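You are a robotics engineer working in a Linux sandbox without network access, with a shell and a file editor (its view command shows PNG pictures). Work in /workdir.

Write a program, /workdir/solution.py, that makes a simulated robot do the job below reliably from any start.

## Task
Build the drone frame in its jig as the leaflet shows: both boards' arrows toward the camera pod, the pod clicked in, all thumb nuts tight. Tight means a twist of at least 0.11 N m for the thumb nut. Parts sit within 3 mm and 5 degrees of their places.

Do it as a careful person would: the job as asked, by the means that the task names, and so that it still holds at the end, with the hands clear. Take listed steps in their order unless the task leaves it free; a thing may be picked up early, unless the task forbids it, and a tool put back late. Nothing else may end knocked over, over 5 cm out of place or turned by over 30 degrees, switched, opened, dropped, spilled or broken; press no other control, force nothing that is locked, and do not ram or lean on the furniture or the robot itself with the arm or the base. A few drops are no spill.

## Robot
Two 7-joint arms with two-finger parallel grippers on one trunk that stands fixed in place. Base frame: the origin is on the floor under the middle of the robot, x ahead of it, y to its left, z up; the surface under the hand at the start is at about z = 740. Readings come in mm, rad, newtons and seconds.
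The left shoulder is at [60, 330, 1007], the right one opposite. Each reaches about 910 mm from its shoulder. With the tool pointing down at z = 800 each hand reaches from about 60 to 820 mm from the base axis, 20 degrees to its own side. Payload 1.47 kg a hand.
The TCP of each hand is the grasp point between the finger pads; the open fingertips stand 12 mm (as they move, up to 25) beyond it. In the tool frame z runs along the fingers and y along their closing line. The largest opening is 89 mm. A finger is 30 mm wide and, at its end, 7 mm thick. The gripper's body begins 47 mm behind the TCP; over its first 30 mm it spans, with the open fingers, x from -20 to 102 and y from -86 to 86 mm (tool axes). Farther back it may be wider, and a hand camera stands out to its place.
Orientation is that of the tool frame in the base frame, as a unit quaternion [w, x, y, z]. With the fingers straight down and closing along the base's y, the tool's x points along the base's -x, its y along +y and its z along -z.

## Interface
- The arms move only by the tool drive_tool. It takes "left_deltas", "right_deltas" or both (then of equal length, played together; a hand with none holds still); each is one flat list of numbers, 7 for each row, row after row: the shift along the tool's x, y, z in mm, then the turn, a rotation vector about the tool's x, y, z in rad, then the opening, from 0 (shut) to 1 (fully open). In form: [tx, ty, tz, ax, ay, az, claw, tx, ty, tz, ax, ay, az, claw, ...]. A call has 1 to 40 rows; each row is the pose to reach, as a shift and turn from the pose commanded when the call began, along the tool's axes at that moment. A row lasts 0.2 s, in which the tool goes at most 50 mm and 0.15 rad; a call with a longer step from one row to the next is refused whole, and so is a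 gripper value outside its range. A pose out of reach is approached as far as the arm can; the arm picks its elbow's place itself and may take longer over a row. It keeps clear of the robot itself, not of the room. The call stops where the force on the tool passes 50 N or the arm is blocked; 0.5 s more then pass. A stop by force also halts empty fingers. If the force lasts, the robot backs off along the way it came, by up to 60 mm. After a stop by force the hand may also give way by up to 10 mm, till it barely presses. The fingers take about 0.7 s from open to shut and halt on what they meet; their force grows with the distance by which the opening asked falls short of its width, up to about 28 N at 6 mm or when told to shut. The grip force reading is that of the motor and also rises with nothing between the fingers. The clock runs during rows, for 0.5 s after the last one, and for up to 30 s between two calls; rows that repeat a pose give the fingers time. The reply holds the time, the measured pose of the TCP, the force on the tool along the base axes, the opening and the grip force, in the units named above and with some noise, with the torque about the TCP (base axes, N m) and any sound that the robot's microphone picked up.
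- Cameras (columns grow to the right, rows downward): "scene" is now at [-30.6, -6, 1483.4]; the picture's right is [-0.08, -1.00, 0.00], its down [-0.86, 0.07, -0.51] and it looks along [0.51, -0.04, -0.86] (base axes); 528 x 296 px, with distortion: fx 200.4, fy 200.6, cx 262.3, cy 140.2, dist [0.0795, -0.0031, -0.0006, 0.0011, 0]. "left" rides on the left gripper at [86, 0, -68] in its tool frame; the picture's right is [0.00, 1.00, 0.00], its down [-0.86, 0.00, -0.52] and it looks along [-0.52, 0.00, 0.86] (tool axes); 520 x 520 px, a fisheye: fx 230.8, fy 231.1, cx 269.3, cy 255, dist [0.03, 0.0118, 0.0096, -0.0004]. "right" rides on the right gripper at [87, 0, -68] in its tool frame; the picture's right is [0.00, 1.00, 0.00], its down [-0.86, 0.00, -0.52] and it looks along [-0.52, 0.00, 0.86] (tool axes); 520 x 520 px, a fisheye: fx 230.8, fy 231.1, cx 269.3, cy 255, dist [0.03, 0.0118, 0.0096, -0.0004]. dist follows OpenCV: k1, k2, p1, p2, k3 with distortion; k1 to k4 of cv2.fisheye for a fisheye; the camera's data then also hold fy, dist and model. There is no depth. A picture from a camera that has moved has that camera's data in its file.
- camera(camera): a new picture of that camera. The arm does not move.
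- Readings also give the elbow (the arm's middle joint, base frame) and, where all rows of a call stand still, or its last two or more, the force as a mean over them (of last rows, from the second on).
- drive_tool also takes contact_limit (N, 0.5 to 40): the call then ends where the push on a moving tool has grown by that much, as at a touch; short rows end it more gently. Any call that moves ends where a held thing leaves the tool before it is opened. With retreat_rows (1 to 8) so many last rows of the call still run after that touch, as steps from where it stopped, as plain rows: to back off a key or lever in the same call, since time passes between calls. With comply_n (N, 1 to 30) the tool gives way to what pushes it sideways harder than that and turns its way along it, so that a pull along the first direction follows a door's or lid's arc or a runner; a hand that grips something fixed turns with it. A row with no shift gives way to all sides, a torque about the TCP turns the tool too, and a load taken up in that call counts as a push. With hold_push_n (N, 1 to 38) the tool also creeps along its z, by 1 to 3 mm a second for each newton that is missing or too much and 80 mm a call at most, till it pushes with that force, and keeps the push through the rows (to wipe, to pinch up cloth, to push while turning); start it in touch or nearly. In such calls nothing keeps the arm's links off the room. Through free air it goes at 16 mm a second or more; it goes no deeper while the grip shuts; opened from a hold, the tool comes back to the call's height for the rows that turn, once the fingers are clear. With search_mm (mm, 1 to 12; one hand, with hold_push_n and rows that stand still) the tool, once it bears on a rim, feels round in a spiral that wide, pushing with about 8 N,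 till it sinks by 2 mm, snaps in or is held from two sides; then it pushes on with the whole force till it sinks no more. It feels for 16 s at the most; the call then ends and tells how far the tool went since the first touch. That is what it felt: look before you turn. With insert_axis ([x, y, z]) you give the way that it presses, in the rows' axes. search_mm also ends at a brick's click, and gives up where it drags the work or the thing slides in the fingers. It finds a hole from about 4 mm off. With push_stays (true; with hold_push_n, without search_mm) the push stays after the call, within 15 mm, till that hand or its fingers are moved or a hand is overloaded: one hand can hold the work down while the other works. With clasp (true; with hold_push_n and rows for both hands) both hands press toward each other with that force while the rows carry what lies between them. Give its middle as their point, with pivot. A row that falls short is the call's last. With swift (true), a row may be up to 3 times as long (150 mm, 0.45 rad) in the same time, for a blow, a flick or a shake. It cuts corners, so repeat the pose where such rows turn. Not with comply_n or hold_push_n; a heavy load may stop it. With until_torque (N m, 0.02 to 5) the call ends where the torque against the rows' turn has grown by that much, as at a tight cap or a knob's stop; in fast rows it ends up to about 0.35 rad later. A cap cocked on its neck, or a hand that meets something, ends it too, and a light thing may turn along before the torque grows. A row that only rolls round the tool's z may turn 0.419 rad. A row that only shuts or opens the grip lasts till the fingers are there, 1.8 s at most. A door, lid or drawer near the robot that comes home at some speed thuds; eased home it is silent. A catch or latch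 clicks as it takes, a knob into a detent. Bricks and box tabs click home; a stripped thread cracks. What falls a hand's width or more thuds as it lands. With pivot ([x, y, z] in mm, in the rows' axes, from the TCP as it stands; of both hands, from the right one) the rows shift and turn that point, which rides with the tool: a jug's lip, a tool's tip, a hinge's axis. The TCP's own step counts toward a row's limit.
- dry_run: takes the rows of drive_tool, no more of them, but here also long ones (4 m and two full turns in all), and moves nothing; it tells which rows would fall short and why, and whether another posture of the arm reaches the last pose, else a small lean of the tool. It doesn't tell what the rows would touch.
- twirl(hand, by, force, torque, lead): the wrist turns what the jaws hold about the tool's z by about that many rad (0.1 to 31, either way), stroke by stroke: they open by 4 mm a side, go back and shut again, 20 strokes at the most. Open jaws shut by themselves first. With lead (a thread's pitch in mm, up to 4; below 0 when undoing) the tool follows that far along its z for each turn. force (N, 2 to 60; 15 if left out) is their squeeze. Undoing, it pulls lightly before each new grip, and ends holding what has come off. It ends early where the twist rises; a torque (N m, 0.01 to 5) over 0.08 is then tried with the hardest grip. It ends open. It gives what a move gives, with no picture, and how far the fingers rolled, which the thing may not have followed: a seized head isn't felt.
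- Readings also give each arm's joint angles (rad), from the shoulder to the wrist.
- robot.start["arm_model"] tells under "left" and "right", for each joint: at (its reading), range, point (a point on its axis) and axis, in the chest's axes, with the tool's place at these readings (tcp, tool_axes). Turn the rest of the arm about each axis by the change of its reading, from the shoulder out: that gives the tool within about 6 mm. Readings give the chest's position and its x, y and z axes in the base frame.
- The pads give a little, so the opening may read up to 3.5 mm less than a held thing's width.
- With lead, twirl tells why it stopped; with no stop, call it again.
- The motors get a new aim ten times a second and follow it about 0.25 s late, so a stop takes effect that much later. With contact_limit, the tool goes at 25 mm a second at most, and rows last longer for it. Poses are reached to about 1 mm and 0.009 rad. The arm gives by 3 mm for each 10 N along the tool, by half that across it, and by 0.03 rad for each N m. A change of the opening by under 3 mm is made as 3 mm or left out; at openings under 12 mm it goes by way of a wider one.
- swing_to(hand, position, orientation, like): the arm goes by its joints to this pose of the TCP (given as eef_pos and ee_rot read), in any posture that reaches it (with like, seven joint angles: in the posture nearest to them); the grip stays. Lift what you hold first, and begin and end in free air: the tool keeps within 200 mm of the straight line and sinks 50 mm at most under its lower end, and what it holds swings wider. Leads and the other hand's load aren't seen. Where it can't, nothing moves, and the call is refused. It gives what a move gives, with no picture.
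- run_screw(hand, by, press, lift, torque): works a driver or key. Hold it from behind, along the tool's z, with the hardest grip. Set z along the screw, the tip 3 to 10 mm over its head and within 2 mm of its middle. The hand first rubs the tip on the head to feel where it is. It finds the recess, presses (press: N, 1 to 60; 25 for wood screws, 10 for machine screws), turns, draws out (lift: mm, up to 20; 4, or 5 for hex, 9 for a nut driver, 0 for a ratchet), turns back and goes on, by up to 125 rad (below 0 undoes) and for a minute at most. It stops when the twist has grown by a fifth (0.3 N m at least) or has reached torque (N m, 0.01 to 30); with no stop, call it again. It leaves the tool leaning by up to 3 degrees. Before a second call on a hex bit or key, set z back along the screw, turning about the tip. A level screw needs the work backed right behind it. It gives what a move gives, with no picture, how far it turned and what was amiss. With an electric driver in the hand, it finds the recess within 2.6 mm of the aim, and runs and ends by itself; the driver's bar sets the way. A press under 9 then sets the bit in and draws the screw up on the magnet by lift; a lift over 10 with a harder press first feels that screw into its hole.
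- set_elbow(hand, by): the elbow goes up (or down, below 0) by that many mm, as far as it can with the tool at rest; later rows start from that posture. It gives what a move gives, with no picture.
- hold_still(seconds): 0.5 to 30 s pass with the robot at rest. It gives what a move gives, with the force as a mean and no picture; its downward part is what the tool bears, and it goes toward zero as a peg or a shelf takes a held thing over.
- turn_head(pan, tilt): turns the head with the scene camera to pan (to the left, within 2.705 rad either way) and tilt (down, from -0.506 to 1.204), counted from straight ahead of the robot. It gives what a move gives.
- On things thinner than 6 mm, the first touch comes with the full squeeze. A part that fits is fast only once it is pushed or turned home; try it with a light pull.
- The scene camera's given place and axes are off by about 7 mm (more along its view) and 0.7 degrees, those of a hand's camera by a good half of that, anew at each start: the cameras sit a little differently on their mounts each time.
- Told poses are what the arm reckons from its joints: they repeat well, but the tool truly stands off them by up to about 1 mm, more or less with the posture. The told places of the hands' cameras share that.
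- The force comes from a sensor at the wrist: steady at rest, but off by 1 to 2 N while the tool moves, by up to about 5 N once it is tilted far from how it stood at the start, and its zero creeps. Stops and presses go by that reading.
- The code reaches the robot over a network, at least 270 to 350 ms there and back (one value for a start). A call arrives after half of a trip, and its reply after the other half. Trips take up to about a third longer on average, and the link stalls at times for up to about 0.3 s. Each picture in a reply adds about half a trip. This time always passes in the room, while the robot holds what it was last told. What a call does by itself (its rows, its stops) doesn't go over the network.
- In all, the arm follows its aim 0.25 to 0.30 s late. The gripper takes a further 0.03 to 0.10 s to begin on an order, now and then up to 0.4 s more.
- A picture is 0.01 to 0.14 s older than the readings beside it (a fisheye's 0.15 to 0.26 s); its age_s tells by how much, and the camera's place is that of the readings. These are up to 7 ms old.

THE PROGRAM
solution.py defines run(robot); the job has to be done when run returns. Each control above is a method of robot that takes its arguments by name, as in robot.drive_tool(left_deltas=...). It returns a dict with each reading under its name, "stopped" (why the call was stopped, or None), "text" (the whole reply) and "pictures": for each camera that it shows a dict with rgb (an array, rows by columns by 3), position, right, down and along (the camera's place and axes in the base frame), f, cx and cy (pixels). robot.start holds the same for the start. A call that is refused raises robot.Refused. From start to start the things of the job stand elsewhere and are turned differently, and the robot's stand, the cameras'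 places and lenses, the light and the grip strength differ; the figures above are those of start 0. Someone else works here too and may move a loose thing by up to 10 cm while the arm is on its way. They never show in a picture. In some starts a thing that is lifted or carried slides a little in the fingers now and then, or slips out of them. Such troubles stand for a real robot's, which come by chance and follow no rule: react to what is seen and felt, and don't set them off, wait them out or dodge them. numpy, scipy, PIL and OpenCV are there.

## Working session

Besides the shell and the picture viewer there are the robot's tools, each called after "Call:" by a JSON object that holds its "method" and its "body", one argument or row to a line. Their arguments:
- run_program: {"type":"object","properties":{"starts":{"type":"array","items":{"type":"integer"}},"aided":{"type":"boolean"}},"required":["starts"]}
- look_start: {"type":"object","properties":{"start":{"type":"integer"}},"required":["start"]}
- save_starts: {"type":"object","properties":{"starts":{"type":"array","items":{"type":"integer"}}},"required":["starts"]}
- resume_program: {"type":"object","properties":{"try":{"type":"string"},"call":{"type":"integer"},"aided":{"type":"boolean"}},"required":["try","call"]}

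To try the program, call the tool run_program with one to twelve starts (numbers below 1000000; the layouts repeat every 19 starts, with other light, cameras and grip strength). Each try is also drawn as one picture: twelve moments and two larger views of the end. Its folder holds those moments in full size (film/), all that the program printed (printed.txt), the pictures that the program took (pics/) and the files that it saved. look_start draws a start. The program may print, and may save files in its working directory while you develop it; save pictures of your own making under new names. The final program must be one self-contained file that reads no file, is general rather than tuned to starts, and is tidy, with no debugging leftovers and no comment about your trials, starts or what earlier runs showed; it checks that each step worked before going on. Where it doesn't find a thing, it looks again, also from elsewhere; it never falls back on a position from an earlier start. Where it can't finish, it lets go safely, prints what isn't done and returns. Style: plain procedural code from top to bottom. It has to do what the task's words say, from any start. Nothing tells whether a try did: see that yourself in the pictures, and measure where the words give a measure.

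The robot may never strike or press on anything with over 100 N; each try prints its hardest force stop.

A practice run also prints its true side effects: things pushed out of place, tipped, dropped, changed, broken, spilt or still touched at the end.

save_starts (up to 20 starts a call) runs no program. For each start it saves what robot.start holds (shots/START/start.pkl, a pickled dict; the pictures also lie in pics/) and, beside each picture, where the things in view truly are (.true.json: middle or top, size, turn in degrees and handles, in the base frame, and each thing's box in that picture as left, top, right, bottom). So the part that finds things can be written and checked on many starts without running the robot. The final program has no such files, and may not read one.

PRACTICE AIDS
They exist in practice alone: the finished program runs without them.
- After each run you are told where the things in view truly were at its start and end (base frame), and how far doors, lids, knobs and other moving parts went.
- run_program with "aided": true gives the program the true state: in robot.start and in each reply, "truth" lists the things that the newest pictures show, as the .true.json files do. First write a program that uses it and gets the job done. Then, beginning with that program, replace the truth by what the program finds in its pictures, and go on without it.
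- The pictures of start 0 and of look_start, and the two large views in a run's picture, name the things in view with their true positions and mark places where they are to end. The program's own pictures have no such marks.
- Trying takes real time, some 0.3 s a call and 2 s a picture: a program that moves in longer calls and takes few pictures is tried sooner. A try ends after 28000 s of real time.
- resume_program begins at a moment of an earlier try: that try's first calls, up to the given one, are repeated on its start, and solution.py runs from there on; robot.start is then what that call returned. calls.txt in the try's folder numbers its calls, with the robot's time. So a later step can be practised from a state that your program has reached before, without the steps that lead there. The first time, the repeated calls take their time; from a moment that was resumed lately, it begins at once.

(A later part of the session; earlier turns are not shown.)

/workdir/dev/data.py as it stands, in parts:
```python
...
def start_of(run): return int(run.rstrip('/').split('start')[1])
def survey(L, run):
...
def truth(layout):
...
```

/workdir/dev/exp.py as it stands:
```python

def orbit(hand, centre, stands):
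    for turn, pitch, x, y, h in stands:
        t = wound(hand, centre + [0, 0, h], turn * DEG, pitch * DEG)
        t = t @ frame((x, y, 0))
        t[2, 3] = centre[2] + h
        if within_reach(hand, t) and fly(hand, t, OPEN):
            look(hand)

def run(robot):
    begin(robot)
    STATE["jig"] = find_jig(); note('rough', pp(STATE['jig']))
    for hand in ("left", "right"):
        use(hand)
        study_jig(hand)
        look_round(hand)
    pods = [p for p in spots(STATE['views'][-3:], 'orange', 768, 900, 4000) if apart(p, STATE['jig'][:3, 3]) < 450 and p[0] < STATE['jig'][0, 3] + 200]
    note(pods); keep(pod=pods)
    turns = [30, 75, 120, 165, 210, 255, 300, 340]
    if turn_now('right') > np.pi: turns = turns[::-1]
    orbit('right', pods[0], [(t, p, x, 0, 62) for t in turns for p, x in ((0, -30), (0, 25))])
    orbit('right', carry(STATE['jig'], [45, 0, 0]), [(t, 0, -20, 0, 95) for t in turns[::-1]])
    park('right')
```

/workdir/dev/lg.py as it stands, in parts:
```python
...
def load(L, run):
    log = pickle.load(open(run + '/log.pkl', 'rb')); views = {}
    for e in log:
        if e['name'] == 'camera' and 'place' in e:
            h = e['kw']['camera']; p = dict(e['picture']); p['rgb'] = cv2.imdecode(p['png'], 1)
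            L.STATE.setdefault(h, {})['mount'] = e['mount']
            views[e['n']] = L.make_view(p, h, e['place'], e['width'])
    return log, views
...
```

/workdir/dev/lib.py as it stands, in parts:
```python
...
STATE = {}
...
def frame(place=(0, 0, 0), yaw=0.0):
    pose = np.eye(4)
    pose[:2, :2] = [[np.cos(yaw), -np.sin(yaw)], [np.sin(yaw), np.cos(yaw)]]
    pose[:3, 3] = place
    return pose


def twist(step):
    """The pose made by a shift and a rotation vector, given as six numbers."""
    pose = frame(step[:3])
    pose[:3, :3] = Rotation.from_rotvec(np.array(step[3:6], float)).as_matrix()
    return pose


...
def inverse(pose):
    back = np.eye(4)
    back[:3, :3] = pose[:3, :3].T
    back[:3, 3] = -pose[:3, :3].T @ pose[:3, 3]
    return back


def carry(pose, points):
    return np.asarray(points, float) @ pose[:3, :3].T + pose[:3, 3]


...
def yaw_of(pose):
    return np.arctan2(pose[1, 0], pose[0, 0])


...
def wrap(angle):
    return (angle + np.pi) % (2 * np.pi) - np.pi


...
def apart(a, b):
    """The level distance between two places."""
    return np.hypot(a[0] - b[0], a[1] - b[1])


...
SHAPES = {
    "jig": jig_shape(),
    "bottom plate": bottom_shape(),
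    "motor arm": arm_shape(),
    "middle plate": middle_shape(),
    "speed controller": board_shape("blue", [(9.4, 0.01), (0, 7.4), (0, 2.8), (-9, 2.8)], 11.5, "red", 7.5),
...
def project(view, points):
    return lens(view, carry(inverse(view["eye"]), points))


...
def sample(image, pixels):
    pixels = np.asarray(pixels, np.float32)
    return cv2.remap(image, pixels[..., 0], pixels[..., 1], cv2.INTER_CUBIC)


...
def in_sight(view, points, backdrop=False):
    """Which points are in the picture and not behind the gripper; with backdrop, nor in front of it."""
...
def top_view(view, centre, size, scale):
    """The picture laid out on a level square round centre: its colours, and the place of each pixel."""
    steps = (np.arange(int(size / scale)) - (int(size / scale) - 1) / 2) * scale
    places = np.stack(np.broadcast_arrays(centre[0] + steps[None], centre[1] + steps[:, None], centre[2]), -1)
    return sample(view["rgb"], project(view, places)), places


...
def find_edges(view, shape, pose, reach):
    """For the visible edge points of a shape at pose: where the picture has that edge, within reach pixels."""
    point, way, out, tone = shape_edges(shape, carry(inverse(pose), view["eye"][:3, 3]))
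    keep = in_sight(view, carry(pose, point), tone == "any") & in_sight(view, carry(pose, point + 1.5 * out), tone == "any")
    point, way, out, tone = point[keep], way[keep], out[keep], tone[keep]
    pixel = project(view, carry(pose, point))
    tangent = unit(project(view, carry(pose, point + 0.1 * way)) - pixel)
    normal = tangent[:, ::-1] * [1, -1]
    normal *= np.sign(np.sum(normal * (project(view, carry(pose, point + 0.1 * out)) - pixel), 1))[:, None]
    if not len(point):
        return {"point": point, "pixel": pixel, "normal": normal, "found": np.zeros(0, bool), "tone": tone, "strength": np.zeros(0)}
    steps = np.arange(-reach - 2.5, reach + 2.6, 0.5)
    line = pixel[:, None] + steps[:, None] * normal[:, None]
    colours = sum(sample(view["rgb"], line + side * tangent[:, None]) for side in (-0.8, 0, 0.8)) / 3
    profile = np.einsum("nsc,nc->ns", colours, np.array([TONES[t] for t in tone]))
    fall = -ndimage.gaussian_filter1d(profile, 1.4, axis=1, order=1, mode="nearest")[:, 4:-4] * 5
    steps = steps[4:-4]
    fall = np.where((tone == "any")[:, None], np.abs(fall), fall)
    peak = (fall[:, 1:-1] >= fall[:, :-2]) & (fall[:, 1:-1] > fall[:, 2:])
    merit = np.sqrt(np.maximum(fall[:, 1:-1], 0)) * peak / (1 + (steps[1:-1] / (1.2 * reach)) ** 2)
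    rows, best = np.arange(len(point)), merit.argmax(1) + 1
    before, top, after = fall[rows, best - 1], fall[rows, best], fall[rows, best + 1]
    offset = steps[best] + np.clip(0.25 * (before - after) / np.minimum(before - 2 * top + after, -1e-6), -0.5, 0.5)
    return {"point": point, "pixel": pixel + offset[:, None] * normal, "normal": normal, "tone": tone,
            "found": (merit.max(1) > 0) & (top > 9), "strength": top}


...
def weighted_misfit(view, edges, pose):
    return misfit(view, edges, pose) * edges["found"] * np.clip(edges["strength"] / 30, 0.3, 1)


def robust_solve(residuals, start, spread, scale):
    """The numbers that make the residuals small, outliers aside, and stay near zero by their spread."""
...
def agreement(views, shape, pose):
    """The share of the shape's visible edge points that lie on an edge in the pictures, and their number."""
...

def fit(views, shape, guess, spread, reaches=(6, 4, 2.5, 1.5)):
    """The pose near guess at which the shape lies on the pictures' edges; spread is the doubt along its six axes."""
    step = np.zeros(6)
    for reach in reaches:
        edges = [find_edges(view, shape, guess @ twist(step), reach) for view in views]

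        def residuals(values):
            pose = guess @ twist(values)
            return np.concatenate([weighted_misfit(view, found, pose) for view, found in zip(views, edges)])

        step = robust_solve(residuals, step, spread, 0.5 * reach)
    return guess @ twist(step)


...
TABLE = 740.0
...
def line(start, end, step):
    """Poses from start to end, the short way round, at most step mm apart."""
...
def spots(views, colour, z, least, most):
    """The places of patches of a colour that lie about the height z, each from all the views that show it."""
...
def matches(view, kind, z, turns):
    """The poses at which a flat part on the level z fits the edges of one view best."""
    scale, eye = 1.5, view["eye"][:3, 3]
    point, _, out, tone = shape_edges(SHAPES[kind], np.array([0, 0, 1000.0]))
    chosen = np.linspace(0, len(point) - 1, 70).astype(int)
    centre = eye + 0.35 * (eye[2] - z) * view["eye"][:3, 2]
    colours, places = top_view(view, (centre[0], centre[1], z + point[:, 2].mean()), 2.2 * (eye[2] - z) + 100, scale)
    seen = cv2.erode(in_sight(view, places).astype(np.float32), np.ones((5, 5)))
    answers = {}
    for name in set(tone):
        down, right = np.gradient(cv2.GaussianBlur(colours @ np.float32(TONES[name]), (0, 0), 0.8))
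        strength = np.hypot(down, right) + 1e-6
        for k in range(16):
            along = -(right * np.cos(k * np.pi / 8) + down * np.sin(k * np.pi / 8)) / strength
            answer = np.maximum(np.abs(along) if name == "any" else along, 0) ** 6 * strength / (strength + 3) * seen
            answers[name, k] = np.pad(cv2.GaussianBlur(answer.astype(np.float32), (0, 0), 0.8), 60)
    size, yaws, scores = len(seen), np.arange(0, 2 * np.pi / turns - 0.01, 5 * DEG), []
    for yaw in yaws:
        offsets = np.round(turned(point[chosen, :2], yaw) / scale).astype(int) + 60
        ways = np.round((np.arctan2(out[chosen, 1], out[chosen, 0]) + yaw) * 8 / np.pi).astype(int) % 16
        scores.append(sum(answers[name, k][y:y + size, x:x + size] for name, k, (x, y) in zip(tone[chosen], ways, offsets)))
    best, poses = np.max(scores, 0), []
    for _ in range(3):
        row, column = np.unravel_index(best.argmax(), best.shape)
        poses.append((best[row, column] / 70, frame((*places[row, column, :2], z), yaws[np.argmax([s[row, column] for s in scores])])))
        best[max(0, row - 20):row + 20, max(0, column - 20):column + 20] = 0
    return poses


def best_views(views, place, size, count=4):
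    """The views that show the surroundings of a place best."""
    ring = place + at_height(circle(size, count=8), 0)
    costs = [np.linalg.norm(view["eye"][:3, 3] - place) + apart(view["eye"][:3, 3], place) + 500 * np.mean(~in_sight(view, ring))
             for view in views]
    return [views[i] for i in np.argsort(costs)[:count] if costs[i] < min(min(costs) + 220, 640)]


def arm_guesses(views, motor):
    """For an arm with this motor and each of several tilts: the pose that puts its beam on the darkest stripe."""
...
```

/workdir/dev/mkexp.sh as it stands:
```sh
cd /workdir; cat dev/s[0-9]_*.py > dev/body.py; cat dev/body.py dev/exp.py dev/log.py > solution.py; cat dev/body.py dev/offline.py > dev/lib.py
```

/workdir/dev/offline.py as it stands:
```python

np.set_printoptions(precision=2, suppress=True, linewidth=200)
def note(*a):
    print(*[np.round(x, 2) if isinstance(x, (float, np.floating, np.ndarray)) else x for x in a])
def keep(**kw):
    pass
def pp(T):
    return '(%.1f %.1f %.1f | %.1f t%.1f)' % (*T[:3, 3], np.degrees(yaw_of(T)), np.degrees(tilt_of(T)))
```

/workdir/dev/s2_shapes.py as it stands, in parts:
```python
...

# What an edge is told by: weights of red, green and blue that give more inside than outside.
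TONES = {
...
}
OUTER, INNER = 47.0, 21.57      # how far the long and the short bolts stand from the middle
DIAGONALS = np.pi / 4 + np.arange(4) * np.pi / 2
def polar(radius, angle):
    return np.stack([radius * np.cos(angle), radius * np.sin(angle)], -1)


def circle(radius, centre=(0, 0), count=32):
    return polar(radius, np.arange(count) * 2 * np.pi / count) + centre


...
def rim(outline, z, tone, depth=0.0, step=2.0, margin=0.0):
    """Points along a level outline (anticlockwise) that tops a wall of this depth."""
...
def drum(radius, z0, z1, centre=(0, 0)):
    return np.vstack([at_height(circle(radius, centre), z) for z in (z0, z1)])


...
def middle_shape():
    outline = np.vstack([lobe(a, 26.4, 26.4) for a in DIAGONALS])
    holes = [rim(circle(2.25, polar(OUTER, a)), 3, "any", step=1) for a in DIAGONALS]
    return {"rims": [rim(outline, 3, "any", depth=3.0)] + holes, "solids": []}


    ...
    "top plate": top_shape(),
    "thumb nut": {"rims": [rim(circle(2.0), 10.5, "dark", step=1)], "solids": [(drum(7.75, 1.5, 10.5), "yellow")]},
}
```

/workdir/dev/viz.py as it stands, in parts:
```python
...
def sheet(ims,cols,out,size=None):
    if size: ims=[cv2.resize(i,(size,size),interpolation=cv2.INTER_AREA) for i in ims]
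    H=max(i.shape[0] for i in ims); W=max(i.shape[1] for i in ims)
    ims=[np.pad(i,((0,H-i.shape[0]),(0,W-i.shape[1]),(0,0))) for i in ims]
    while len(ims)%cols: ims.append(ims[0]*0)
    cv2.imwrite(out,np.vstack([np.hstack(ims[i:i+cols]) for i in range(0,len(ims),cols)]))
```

View /workdir/tmp/a.png

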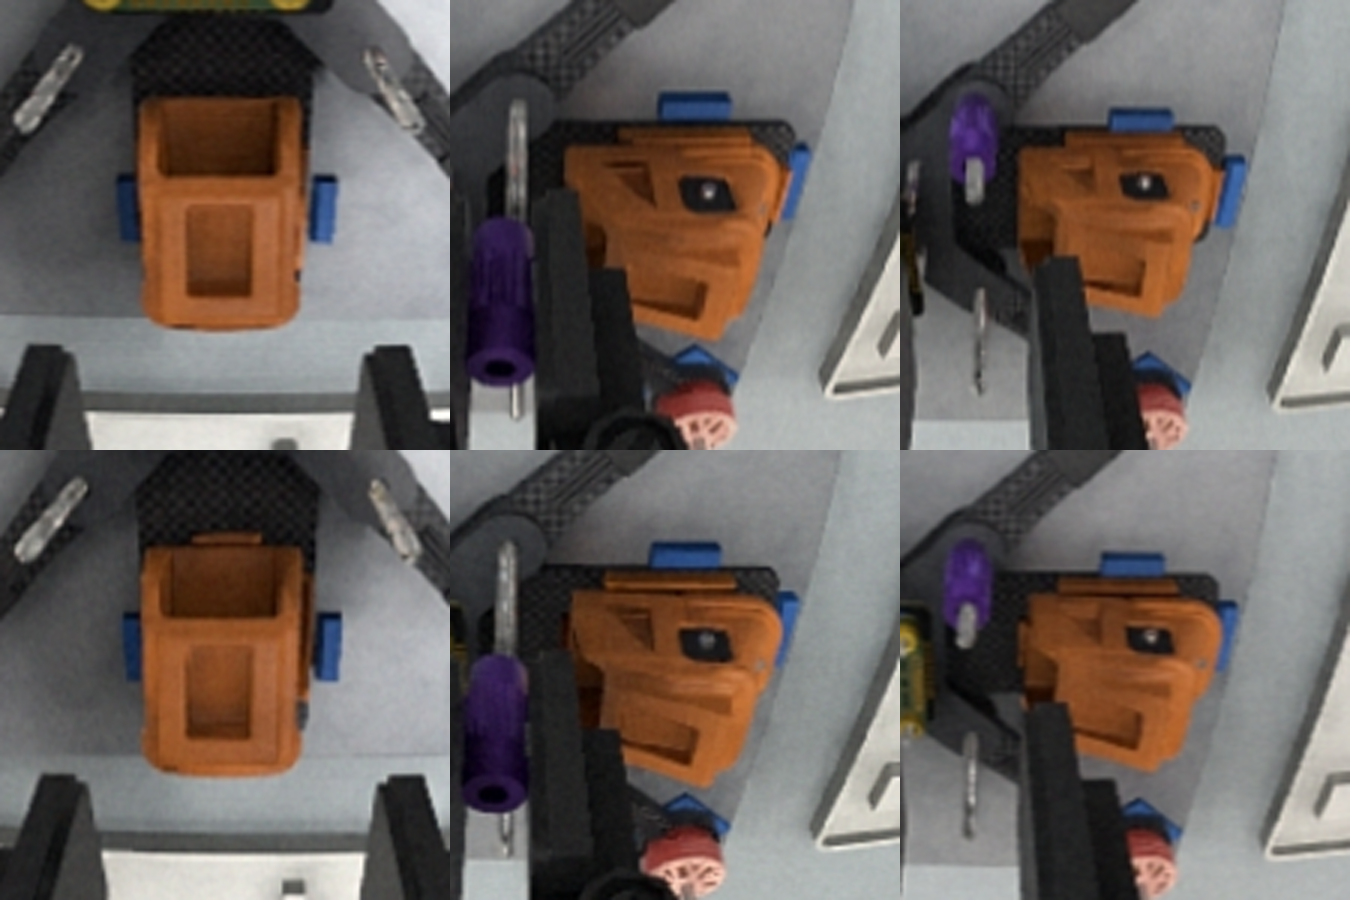

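```bash
cd /workdir/dev; cat >> s6_parts.py <<'E'


# Where a part's middle is in its own frame, how far it extends from there, and the doubt in a rough pose of it.
MIDDLE = {"motor arm": (60, 0, 3), "camera pod": (0, 0, 18), "spacer": (0, 0, 14), "thumb nut": (0, 0, 6)}
EXTENT = {"motor arm": 50, "middle plate": 40, "top plate": 50, "speed controller": 22, "flight controller": 20,
          "camera pod": 25, "spacer": 8, "thumb nut": 9}
DOUBT = {"motor arm": (5, 5, 6, 0.1, 0.1, 0.05), "camera pod": (8, 8, 4, 0.05, 0.05, 0.3),
         "spacer": (4, 4, 4, 0.02, 0.02, 0), "thumb nut": (4, 4, 4, 0.02, 0.02, 0)}


def middle_of(kind, pose):
    return carry(pose, MIDDLE.get(kind, (0, 0, 3)))


def rough_poses(kind, views):
    """For each thing in the views that might be a part of this kind: the poses that are worth a fit."""
    if kind == "motor arm":
        return [arm_guesses(best_views(views, motor, 25), motor) for motor in spots(views, "red", TABLE + 28, 420, 1400)
                if on_table(motor) and best_views(views, motor, 25)]
    if kind == "camera pod":
        return [[frame(place - [0, 0, 16], yaw) for yaw in np.arange(12) * np.pi / 6]
                for place in spots(views, "orange", TABLE + 20, 700, 4200)]
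    if kind == "spacer":
        return [[frame(place - [0, 0, 14])] for place in spots(views, "purple", TABLE + 16, 60, 520)]
    if kind == "thumb nut":
        return [[frame(place - [0, 0, 6])] for place in spots(views, "yellow", TABLE + 8, 70, 450)]
    found = [match for view in views for match in matches(view, kind, TABLE + 12, 4 if kind == "middle plate" else 1)]
    found = [pose for score, pose in sorted(found, key=lambda match: -match[0]) if score > 0.25 and not in_frame(pose[:3, 3])]
    turns = (0, 1, 2, 3) if "controller" in kind else (0,)
    return [[pose @ frame(yaw=turn * np.pi / 2) for turn in turns] for pose in found[:10]]


def on_table(place):
    x, y, z = place - STATE["jig"][:3, 3]
    return -215 < x < (250 if abs(y) < 230 else 340) and abs(y) < 620 and -25 < z < 45


def in_frame(place):
    """Whether a place lies on the frame that is being built."""
    x, y, _ = carry(inverse(STATE["jig"]), place)
    return np.hypot(x, y) < 60 or (-85 < x < 110 and abs(y) < 25)


def refine(kind, guess, views, reaches=(6, 4, 2.5, 1.5)):
    """The pose near guess that fits the best of the views, and how well it does, from 0 to 1."""
    views = best_views(views, middle_of(kind, guess), EXTENT[kind])
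    if not views:
        return guess, 0.0
    pose = fit(views, SHAPES[kind], guess, DOUBT.get(kind, (4, 4, 6, 0.03, 0.03, 0.08)), reaches)
    share, count = agreement(views, SHAPES[kind], pose)
    return pose, share * min(1.0, count / (3.0 * EXTENT[kind]))


def sightings(kind, views):
    """The loose parts of a kind that the views show, the surest first."""
    found = []
    for guesses in rough_poses(kind, views):
        guesses = [guess for guess in guesses if on_table(middle_of(kind, guess))]
        if guesses and all(apart(middle_of(kind, guesses[0]), middle_of(kind, pose)) > 6 or share < 0.7 for pose, share in found):
            found.append(max((refine(kind, guess, views) for guess in guesses), key=lambda result: result[1]))
    parts = []
    for pose, share in sorted(found, key=lambda result: -result[1]):
        if all(apart(middle_of(kind, pose), middle_of(kind, other)) > 9 for other, _ in parts):
            parts.append((pose, share))
    return parts
E
sh mkexp.sh; cd /workdir/dev; cat > t12.py <<'E'
import lib as L, data, viz, cv2, numpy as np, sys, time, pickle
from multiprocessing import Pool
KINDS=['motor arm','middle plate','top plate','speed controller','flight controller','camera pod','spacer','thumb nut']
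def one(run):
    vs=[v for v in data.survey(L,run) if 'orbit' not in v['stack']]; lay=data.start_of(run)%19; tr=data.truth(lay); out=[]
    for kind in (sys.argv[1:] or KINDS):
        t0=time.time(); hand='left' if kind in KINDS[:3] else 'right'
        T=[x for x in tr if x[0]==kind]; S=L.sightings(kind,[v for v in vs if v['hand']==hand]); hit=set(); rec=[]
        for P,sh in S:
            c=L.carry(P,{'motor arm':[60.7,0,19],'top plate':[-18.8,0,3]}.get(kind,[0,0,0])); d=[L.apart(c,t[1]) for t in T]
            if d and min(d)<6:
                t=T[np.argmin(d)]; hit.add(np.argmin(d)); dy=np.degrees(L.wrap(L.yaw_of(P)-np.radians(t[2]+(0 if kind=='motor arm' else 180))))
                if kind=='middle plate': dy=(dy+45)%90-45
                if kind in('spacer','thumb nut'): dy=0
                rec.append((1,sh,min(d),dy,P[2,3]-t[4] if t[3]==0 else 0,c))
            else: rec.append((0,sh,0,0,0,c))
        out.append((kind,lay,rec,[T[i][1] for i in range(len(T)) if i not in hit],time.time()-t0))
    return out
if __name__=='__main__':
    R=sum(Pool(2).map(one,data.RUNS),[])
    for kind in (sys.argv[1:] or KINDS):
        r=[x for x in R if x[0]==kind]; good=np.array([y[1:5] for x in r for y in x[2] if y[0]]); bad=sorted([(round(float(y[1]),2),x[1],y[5].round().tolist()) for x in r for y in x[2] if not y[0]])[::-1]
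        print(kind,'n',len(good),'%.1fs'%np.mean([x[4] for x in r]),'share',np.sort(good[:,0])[:6],'med %.2f'%np.median(good[:,0]),'xy max %.1f yaw max %.1f z %.1f..%.1f'%(good[:,1].max(),np.abs(good[:,2]).max(),good[:,3].min(),good[:,3].max()))
        print('   missed',[(x[1],m.tolist()) for x in r for m in x[3]],'\n   bad',len(bad),bad[:9])
E
OMP_NUM_THREADS=1 OPENBLAS_NUM_THREADS=1 python3 t12.py
```

```text
motor arm n 76 2.4s share [0.75 0.78 0.78 0.78 0.79 0.81] med 0.90 xy max 2.5 yaw max 1.2 z -1.8..2.8
   missed [] 
   bad 18 [(0.53, 18, [784.0, 240.0, 756.0]), (0.38, 17, [454.0, -248.0, 755.0]), (0.38, 0, [365.0, -233.0, 752.0]), (0.37, 15, [482.0, -281.0, 771.0]), (0.37, 5, [563.0, -221.0, 768.0]), (0.37, 2, [410.0, -266.0, 755.0]), (0.36, 16, [466.0, -225.0, 755.0]), (0.36, 11, [518.0, -209.0, 771.0]), (0.35, 4, [457.0, -182.0, 769.0])]
middle plate n 19 1.8s share [0.74 0.75 0.76 0.76 0.78 0.79] med 0.80 xy max 1.9 yaw max 0.5 z 0.1..1.2
   missed [] 
   bad 96 [(0.86, 14, [410.0, 297.0, 752.0]), (0.84, 15, [468.0, 251.0, 752.0]), (0.8, 16, [463.0, 359.0, 752.0]), (0.8, 5, [517.0, 302.0, 752.0]), (0.8, 3, [363.0, 302.0, 752.0]), (0.8, 2, [416.0, 328.0, 752.0]), (0.8, 1, [421.0, 264.0, 752.0]), (0.78, 11, [468.0, 351.0, 753.0]), (0.77, 17, [405.0, 352.0, 752.0])]
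top plate n 19 3.2s share [0.85 0.85 0.85 0.86 0.86 0.87] med 0.89 xy max 1.6 yaw max 0.6 z -1.4..0.7
   missed [] 
   bad 107 [(0.74, 11, [468.0, 234.0, 757.0]), (0.73, 10, [551.0, 337.0, 757.0]), (0.73, 2, [397.0, 211.0, 756.0]), (0.72, 17, [398.0, 234.0, 757.0]), (0.72, 8, [402.0, 285.0, 756.0]), (0.72, 0, [317.0, 233.0, 757.0]), (0.71, 6, [413.0, 281.0, 756.0]), (0.71, 5, [517.0, 184.0, 756.0]), (0.7, 12, [367.0, 334.0, 757.0])]
speed controller n 19 4.4s share [0.76 0.85 0.85 0.87 0.9  0.9 ] med 0.93 xy max 1.5 yaw max 0.6 z -0.1..3.4
   missed [] 
   bad 3 [(0.22, 4, [502.0, -320.0, 752.0]), (0.2, 0, [395.0, -222.0, 755.0]), (0.17, 0, [365.0, -226.0, 754.0])]
flight controller n 19 3.9s share [0.91 0.94 0.95 0.95 0.95 0.95] med 0.97 xy max 1.7 yaw max 0.6 z 0.0..1.5
   missed [] 
   bad 0 []
camera pod n 11 0.6s share [0.73 0.8  0.84 0.85 0.85 0.86] med 0.86 xy max 1.9 yaw max 1.2 z -4.2..1.4
   missed [] 
   bad 11 [(0.99, 17, [485.0, -254.0, 746.0]), (0.93, 10, [447.0, -228.0, 743.0]), (0.89, 15, [396.0, -472.0, 739.0]), (0.89, 1, [537.0, -488.0, 741.0]), (0.87, 13, [544.0, -212.0, 745.0]), (0.87, 11, [545.0, -217.0, 745.0]), (0.87, 9, [526.0, -287.0, 746.0]), (0.82, 12, [434.0, -151.0, 747.0]), (0.4, 4, [518.0, -316.0, 743.0])]
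spacer n 76 0.2s share [0.73 0.74 0.75 0.76 0.78 0.79] med 0.90 xy max 2.1 yaw max 0.0 z -1.5..3.7
   missed [] 
   bad 3 [(0.25, 0, [580.0, -157.0, 745.0]), (0.08, 9, [723.0, -182.0, 744.0]), (0.0, 16, [682.0, -207.0, 742.0])]
thumb nut n 73 0.4s share [0.59 0.64 0.64 0.66 0.68 0.69] med 0.86 xy max 2.1 yaw max 0.0 z -7.9..2.4
   missed [(1, [344.0, -487.0, 745.0]), (6, [342.0, -276.0, 745.0]), (17, [388.0, -383.0, 745.0])] 
   bad 135 [(0.52, 17, [433.0, -210.0, 754.0]), (0.52, 0, [332.0, -210.0, 755.0]), (0.47, 3, [382.0, -260.0, 753.0]), (0.46, 4, [431.0, -211.0, 752.0]), (0.45, 16, [431.0, -210.0, 754.0]), (0.45, 14, [432.0, -260.0, 753.0]), (0.45, 7, [382.0, -160.0, 754.0]), (0.45, 0, [306.0, -211.0, 753.0]), (0.44, 2, [379.0, -332.0, 734.0])]
```

```bash
cd /workdir/dev; cat > t13.py <<'E'
import lib as L, data, viz, cv2, numpy as np, sys, time, pickle
ims=[]
for lay,c in ((1,[344,-487,745]),(6,[342,-276,745]),(17,[388,-383,745])):
    run=[r for r in data.RUNS if data.start_of(r)%19==lay][0]; c=np.array(c,float)
    vs=[v for v in data.survey(L,run) if v['hand']=='right']
    for v in sorted(vs,key=lambda v:np.linalg.norm(v['eye'][:3,3]-c))[:4]:
        q=L.project(v,c); s=30; print(lay,v['eye'][:3,3]-c,q,L.in_sight(v,c[None]))
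        ims.append(cv2.resize(cv2.getRectSubPix(np.clip(v['rgb'],0,255).astype(np.uint8),(2*s,2*s),tuple(map(float,np.clip(q,0,519))))[:,:,::-1],None,fx=3,fy=3,interpolation=cv2.INTER_CUBIC))
viz.sheet(ims,4,'/workdir/tmp/a.png')
E
python3 t13.py
```

```text
1 [ 93.    55.9  237.83] [282.    19.92] [ True]
1 [269.07  -0.12 237.81] [419.61 -59.46] [False]
1 [129.11 277.95 211.91] [ 258.18 -334.61] [False]
1 [331.22 127.   238.22] [ 419.91 -132.5 ] [False]
6 [114.16 -23.6  231.62] [380.64  94.4 ] [ True]
6 [154.67 204.13 205.78] [ 430.38 -215.53] [False]
6 [283.9  -76.06 231.13] [500.37  47.34] [False]
6 [ 92.88 297.86 217.71] [ 15.13 103.52] [False]
17 [ 62.75  37.79 233.76] [296.89  55.87] [ True]
17 [234.19 -15.1  233.54] [441.49  -2.87] [False]
17 [102.8  266.45 207.76] [ 309.33 -316.88] [False]
17 [284.25 111.92 234.11] [442.91 -82.43] [False]
```

View /workdir/tmp/a.png

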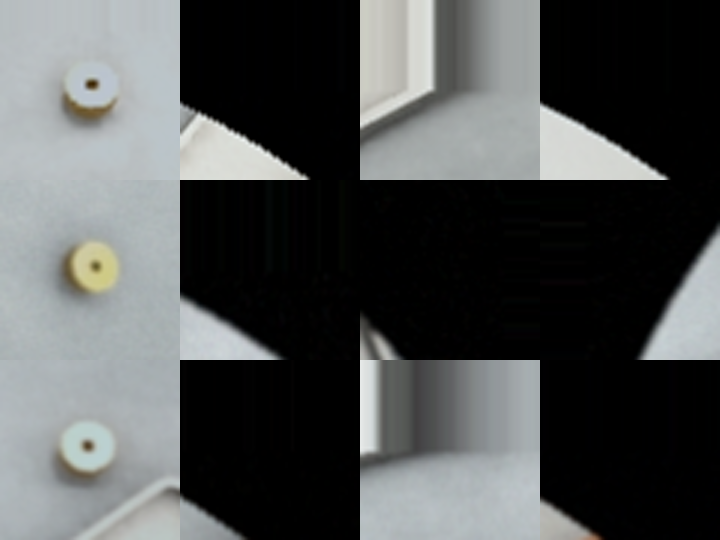

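```bash
cd /workdir/dev; python3 - <<'E'
s=open('s2_shapes.py').read()
i=s.index('# What an edge is told by'); j=s.index('OUTER, INNER')
s=s[:i]+'''# What an edge is told by: either of two weightings of red, green and blue that give more inside than outside.
LIGHT, DARK, YELLOW = (0.33, 0.33, 0.33), (-0.33, -0.33, -0.33), (0.5, 0.5, -1.0)
TONES = {
    "any": [LIGHT, DARK], "dark": [DARK] * 2, "light": [LIGHT] * 2, "yellow": [YELLOW] * 2, "gold": [YELLOW, LIGHT],
    "blue": [(-1.0, 0.0, 1.0)] * 2, "orange": [(1.0, -0.3, -0.7)] * 2, "purple": [(0.4, -1.0, 0.6)] * 2,
    "red": [(1.0, -0.6, -0.4)] * 2,
}
'''+s[j:]
s=s.replace('''    holes = [rim(circle(2.25, polar(OUTER, a)), 3, "any", step=1) for a in DIAGONALS]
    return {"rims": [rim(outline, 3, "any", depth=3.0)] + holes''','''    holes = [rim(circle(size, polar(radius, a)), 3, "any", step=1) for a in DIAGONALS for size, radius in ((2.25, OUTER), (1.75, INNER))]
    return {"rims": [rim(outline, 3, "any", depth=3.0)] + holes''')
s=s.replace('(drum(7.75, 1.5, 10.5), "yellow")','(drum(7.75, 1.5, 10.5), "gold")')
open('s2_shapes.py','w').write(s)
s=open('s3_vision.py').read()
s=s.replace('''    profile = np.einsum("nsc,nc->ns", colours, np.array([TONES[t] for t in tone]))
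    fall = -ndimage.gaussian_filter1d(profile, 1.4, axis=1, order=1, mode="nearest")[:, 4:-4] * 5
    steps = steps[4:-4]
    fall = np.where((tone == "any")[:, None], np.abs(fall), fall)
''','''    profiles = np.einsum("nsc,nkc->nsk", colours, np.array([TONES[t] for t in tone]))
    fall = np.max(-5 * ndimage.gaussian_filter1d(profiles, 1.4, axis=1, order=1, mode="nearest")[:, 4:-4], 2)
    steps = steps[4:-4]
''')
i=s.index('def fit(views')
s=s[:i]+'''def fit(views, shape, guess, spread, reaches=(6, 4, 2.5, 1.5), axes=None):
    """The pose near guess at which the shape lies on the pictures' edges.

    spread is the doubt in the guess along and about the shape's own axes, or the given ones.
    """
    axes = guess if axes is None else axes
    rest, step = inverse(axes) @ guess, np.zeros(6)
    for reach in reaches:
        edges = [find_edges(view, shape, axes @ twist(step) @ rest, reach) for view in views]

        def residuals(values):
            pose = axes @ twist(values) @ rest
            return np.concatenate([weighted_misfit(view, found, pose) for view, found in zip(views, edges)])

        step = robust_solve(residuals, step, spread, 0.5 * reach)
    return axes @ twist(step) @ rest
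'''
open('s3_vision.py','w').write(s)
s=open('s6_parts.py').read()
s=s.replace("np.float32(TONES[name])","np.float32(TONES[name][0])")
open('s6_parts.py','w').write(s)
E
sh mkexp.sh; cd /workdir/dev; OMP_NUM_THREADS=1 OPENBLAS_NUM_THREADS=1 python3 t12.py "middle plate" "thumb nut" | cut -c1-420
cat > t14.py <<'E'
import lib as L, data, viz, cv2, numpy as np, sys, time, pickle
ims=[]
for run in data.RUNS[1::3]:
    vs=[v for v in data.survey(L,run) if 'orbit' not in v['stack']]; J=L.STATE['jig']; acc=0; W=0
    for v in vs:
        col,pl=L.top_view(v,J[:3,3]*[1,1,0]+[40,0,742],1040,2.0); d=np.linalg.norm(pl-v['eye'][:3,3],axis=2); w=L.in_sight(v,pl)*(200/d)**14+1e-12
        acc=acc+col*w[...,None]; W=W+w
    im=np.clip(acc/W[...,None],0,255).astype(np.uint8)[:,:,::-1].copy()
    for x in (-200,-155,250,300): cv2.line(im,(int(260+(x-40)/2),0),(int(260+(x-40)/2),519),(0,0,255),1)
    for y in (-230,230): cv2.line(im,(0,int(260+y/2)),(519,int(260+y/2)),(0,0,255),1)
    im=np.ascontiguousarray(im.transpose(1,0,2)[::-1,::-1][60:420]); cv2.putText(im,'L%d'%(data.start_of(run)%19),(3,14),0,0.5,(0,255,255),1); ims.append(im)
viz.sheet(ims,3,'/workdir/tmp/a.png')
E
python3 t14.py
```

```text
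middle plate n 19 2.0s share [0.76 0.77 0.78 0.8  0.8  0.8 ] med 0.82 xy max 1.9 yaw max 0.6 z 0.2..1.2
   missed [] 
   bad 97 [(0.78, 14, [410.0, 297.0, 752.0]), (0.76, 15, [468.0, 251.0, 752.0]), (0.75, 2, [416.0, 328.0, 752.0]), (0.74, 16, [463.0, 359.0, 752.0]), (0.73, 5, [517.0, 302.0, 752.0]), (0.72, 17, [405.0, 352.0, 752.0]), (0.72, 11, [468.0, 351.0, 753.0]), (0.72, 7, [374.0, 412.0, 751.0]), (0.72, 3, [363.0, 302.0, 752.0])]
thumb nut n 73 0.4s share [0.66 0.68 0.69 0.7  0.71 0.73] med 0.88 xy max 2.1 yaw max 0.0 z -7.9..2.1
   missed [(1, [344.0, -487.0, 745.0]), (6, [342.0, -276.0, 745.0]), (17, [388.0, -383.0, 745.0])] 
   bad 136 [(0.54, 0, [312.0, -224.0, 741.0]), (0.52, 0, [311.0, -294.0, 738.0]), (0.5, 9, [421.0, -262.0, 750.0]), (0.5, 2, [380.0, -332.0, 734.0]), (0.48, 16, [413.0, -221.0, 742.0]), (0.47, 17, [413.0, -224.0, 740.0]), (0.45, 17, [406.0, -281.0, 750.0]), (0.45, 14, [406.0, -331.0, 751.0]), (0.45, 4, [422.0, -189.0, 757.0])]
```

View /workdir/tmp/a.png

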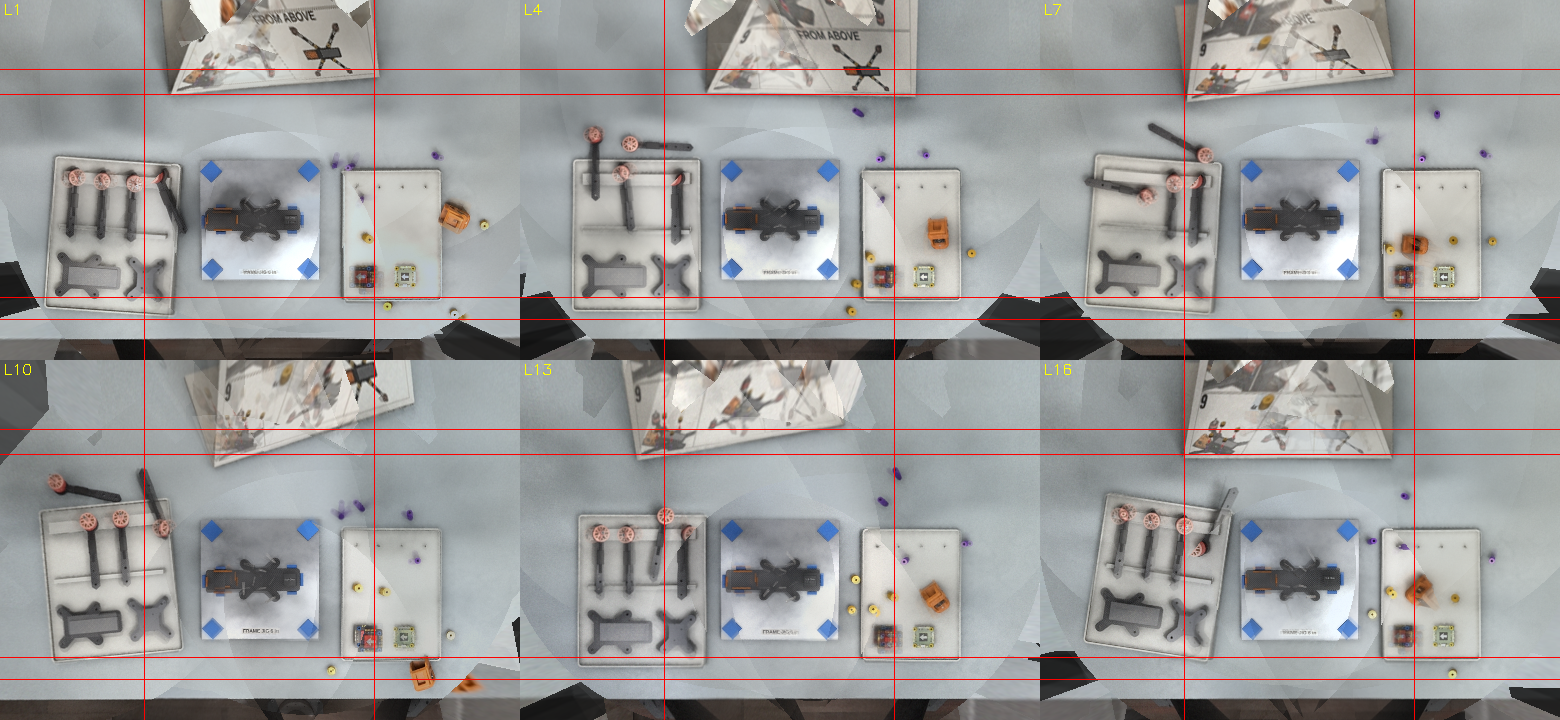

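```bash
cd /workdir/dev; cat > t15.py <<'E'
import lib as L, data, viz, cv2, numpy as np, sys, time, pickle
from scipy.optimize import minimize
for run in [r for r in data.RUNS if data.start_of(r)%19 in (4,16)]:
    vs=[v for v in data.survey(L,run) if 'orbit' not in v['stack']]; J=L.STATE['jig'][:3,3]
    ys,hs=np.meshgrid(np.arange(-200,60,2.),np.arange(15,130,2.)); best=[]
    for x0 in np.arange(230,262,3):
        for sl in np.arange(0.2,1.1,0.04):
            P=np.stack([J[0]+x0+sl*hs,J[1]+ys,740+hs],-1); G=[];M=[]
            for v in vs[5:8]+vs[13:16]+vs[:1]:
                m=L.in_sight(v,P); g=L.sample(v['rgb'].mean(2),L.project(v,P)); g=g-cv2.GaussianBlur(g,(0,0),5); G.append(cv2.GaussianBlur(g,(0,0),1)); M.append(m)
            s=0
            for i in range(len(G)):
                for j in range(i):
                    m=M[i]&M[j]
                    if m.sum()>800: s+=np.corrcoef(G[i][m],G[j][m])[0,1]*m.sum()/1e4
            best.append((round(s,2),int(x0),round(sl,2)))
    print(sorted(best)[::-1][:4])
E
python3 t15.py
```

```text
[(np.float64(1.14), 248, np.float64(0.48)), (np.float64(1.13), 245, np.float64(0.56)), (np.float64(1.12), 251, np.float64(0.4)), (np.float64(1.11), 254, np.float64(0.36))]
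[(np.float64(0.87), 239, np.float64(0.56)), (np.float64(0.81), 236, np.float64(0.64)), (np.float64(0.78), 239, np.float64(0.6)), (np.float64(0.76), 239, np.float64(0.52))]
```

```bash
cd /workdir/dev; python3 - <<'E'
import pickle,glob,collections,re
st=collections.Counter(); he=collections.Counter(); keys=set()
for f in glob.glob('../runs/0[01]*_start0/log.pkl'):
    for e in pickle.load(open(f,'rb')):
        r=e.get('reply')
        if not r: continue
        keys|=set(r)
        if r.get('stopped'): st[re.sub(r'[\d.]+','#',r['stopped'])]+=1
        for l in r['text'].split('head pan')[-1].split('\n')[1:]:
            he[re.sub(r'[\d.]+','#',l)[:260]]+=1
print(keys)
for k,v in st.items(): print(v,k)
print()
for k,v in he.items(): print(v,k)
E
```

```text
{'left_elbow', 'stopped in row 8 (left hand)', 'right_eef_pos', 'chest axes', 'fingers rolled', 'right_grip_force', 'taken', 'heard', 'stops so far', 'right_ee_rot', 'right_mean force', "left joints allow a turn about the tool's z of", "right joints allow a turn about the tool's z of", 'text', 'chest position', 'left_mean force', 'right_joint angles', 'left_grip_force', 'stopped in row 3 (left hand)', 'left_contact_force', 'stopped in row 3 (right hand)', 'stopped in row 12 (right hand)', 'stopped', 'right_elbow', 'head pan, tilt', 'left hand would fall short', 'left_ee_rot', 'stopped in row 5 (right hand)', 'right hand out of reach, approached as far as the arm can', 'the left tool went since the first touch', 'left_ft_torque', 'left_joint angles', 'stopped in row 4 (left hand)', 't', 'stopped in row 4 (right hand)', 'left_gripper_width', 'right_contact_force', 'strokes', 'stopped in row 7 (left hand)', 'right_gripper_width', 'right_ft_torque', 'left_eef_pos'}
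15 stopped in row # (left hand): the force on the tool changed by as much as was asked; the commanded pose now lies on the row's line, as far along as the tool got
8 stopped in row # (right hand): the force on the tool changed by as much as was asked; the commanded pose now lies on the row's line, as far along as the tool got
4 the jaws are shut, and hold nothing
2 stopped in row # (right hand): the held thing left the tool; the commanded pose is now the measured one
2 stopped in row # (left hand): it sank and bears again, or is held from two sides; the commanded pose is now the measured one
1 the twist at the wrist rose to the torque asked for

15 stopped in row # (left hand): the force on the tool changed by as much as was asked; the commanded pose now lies on the row's line, as far along as the tool got
8 stopped in row # (right hand): the force on the tool changed by as much as was asked; the commanded pose now lies on the row's line, as far along as the tool got
1 heard: snap
16 stops so far: #, the hardest at # N
11 fingers rolled: #
11 strokes: #
4 stopped: the jaws are shut, and hold nothing
2 stopped in row # (right hand): the held thing left the tool; the commanded pose is now the measured one
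2 stopped in row # (left hand): it sank and bears again, or is held from two sides; the commanded pose is now the measured one
1 stopped: the twist at the wrist rose to the torque asked for
```

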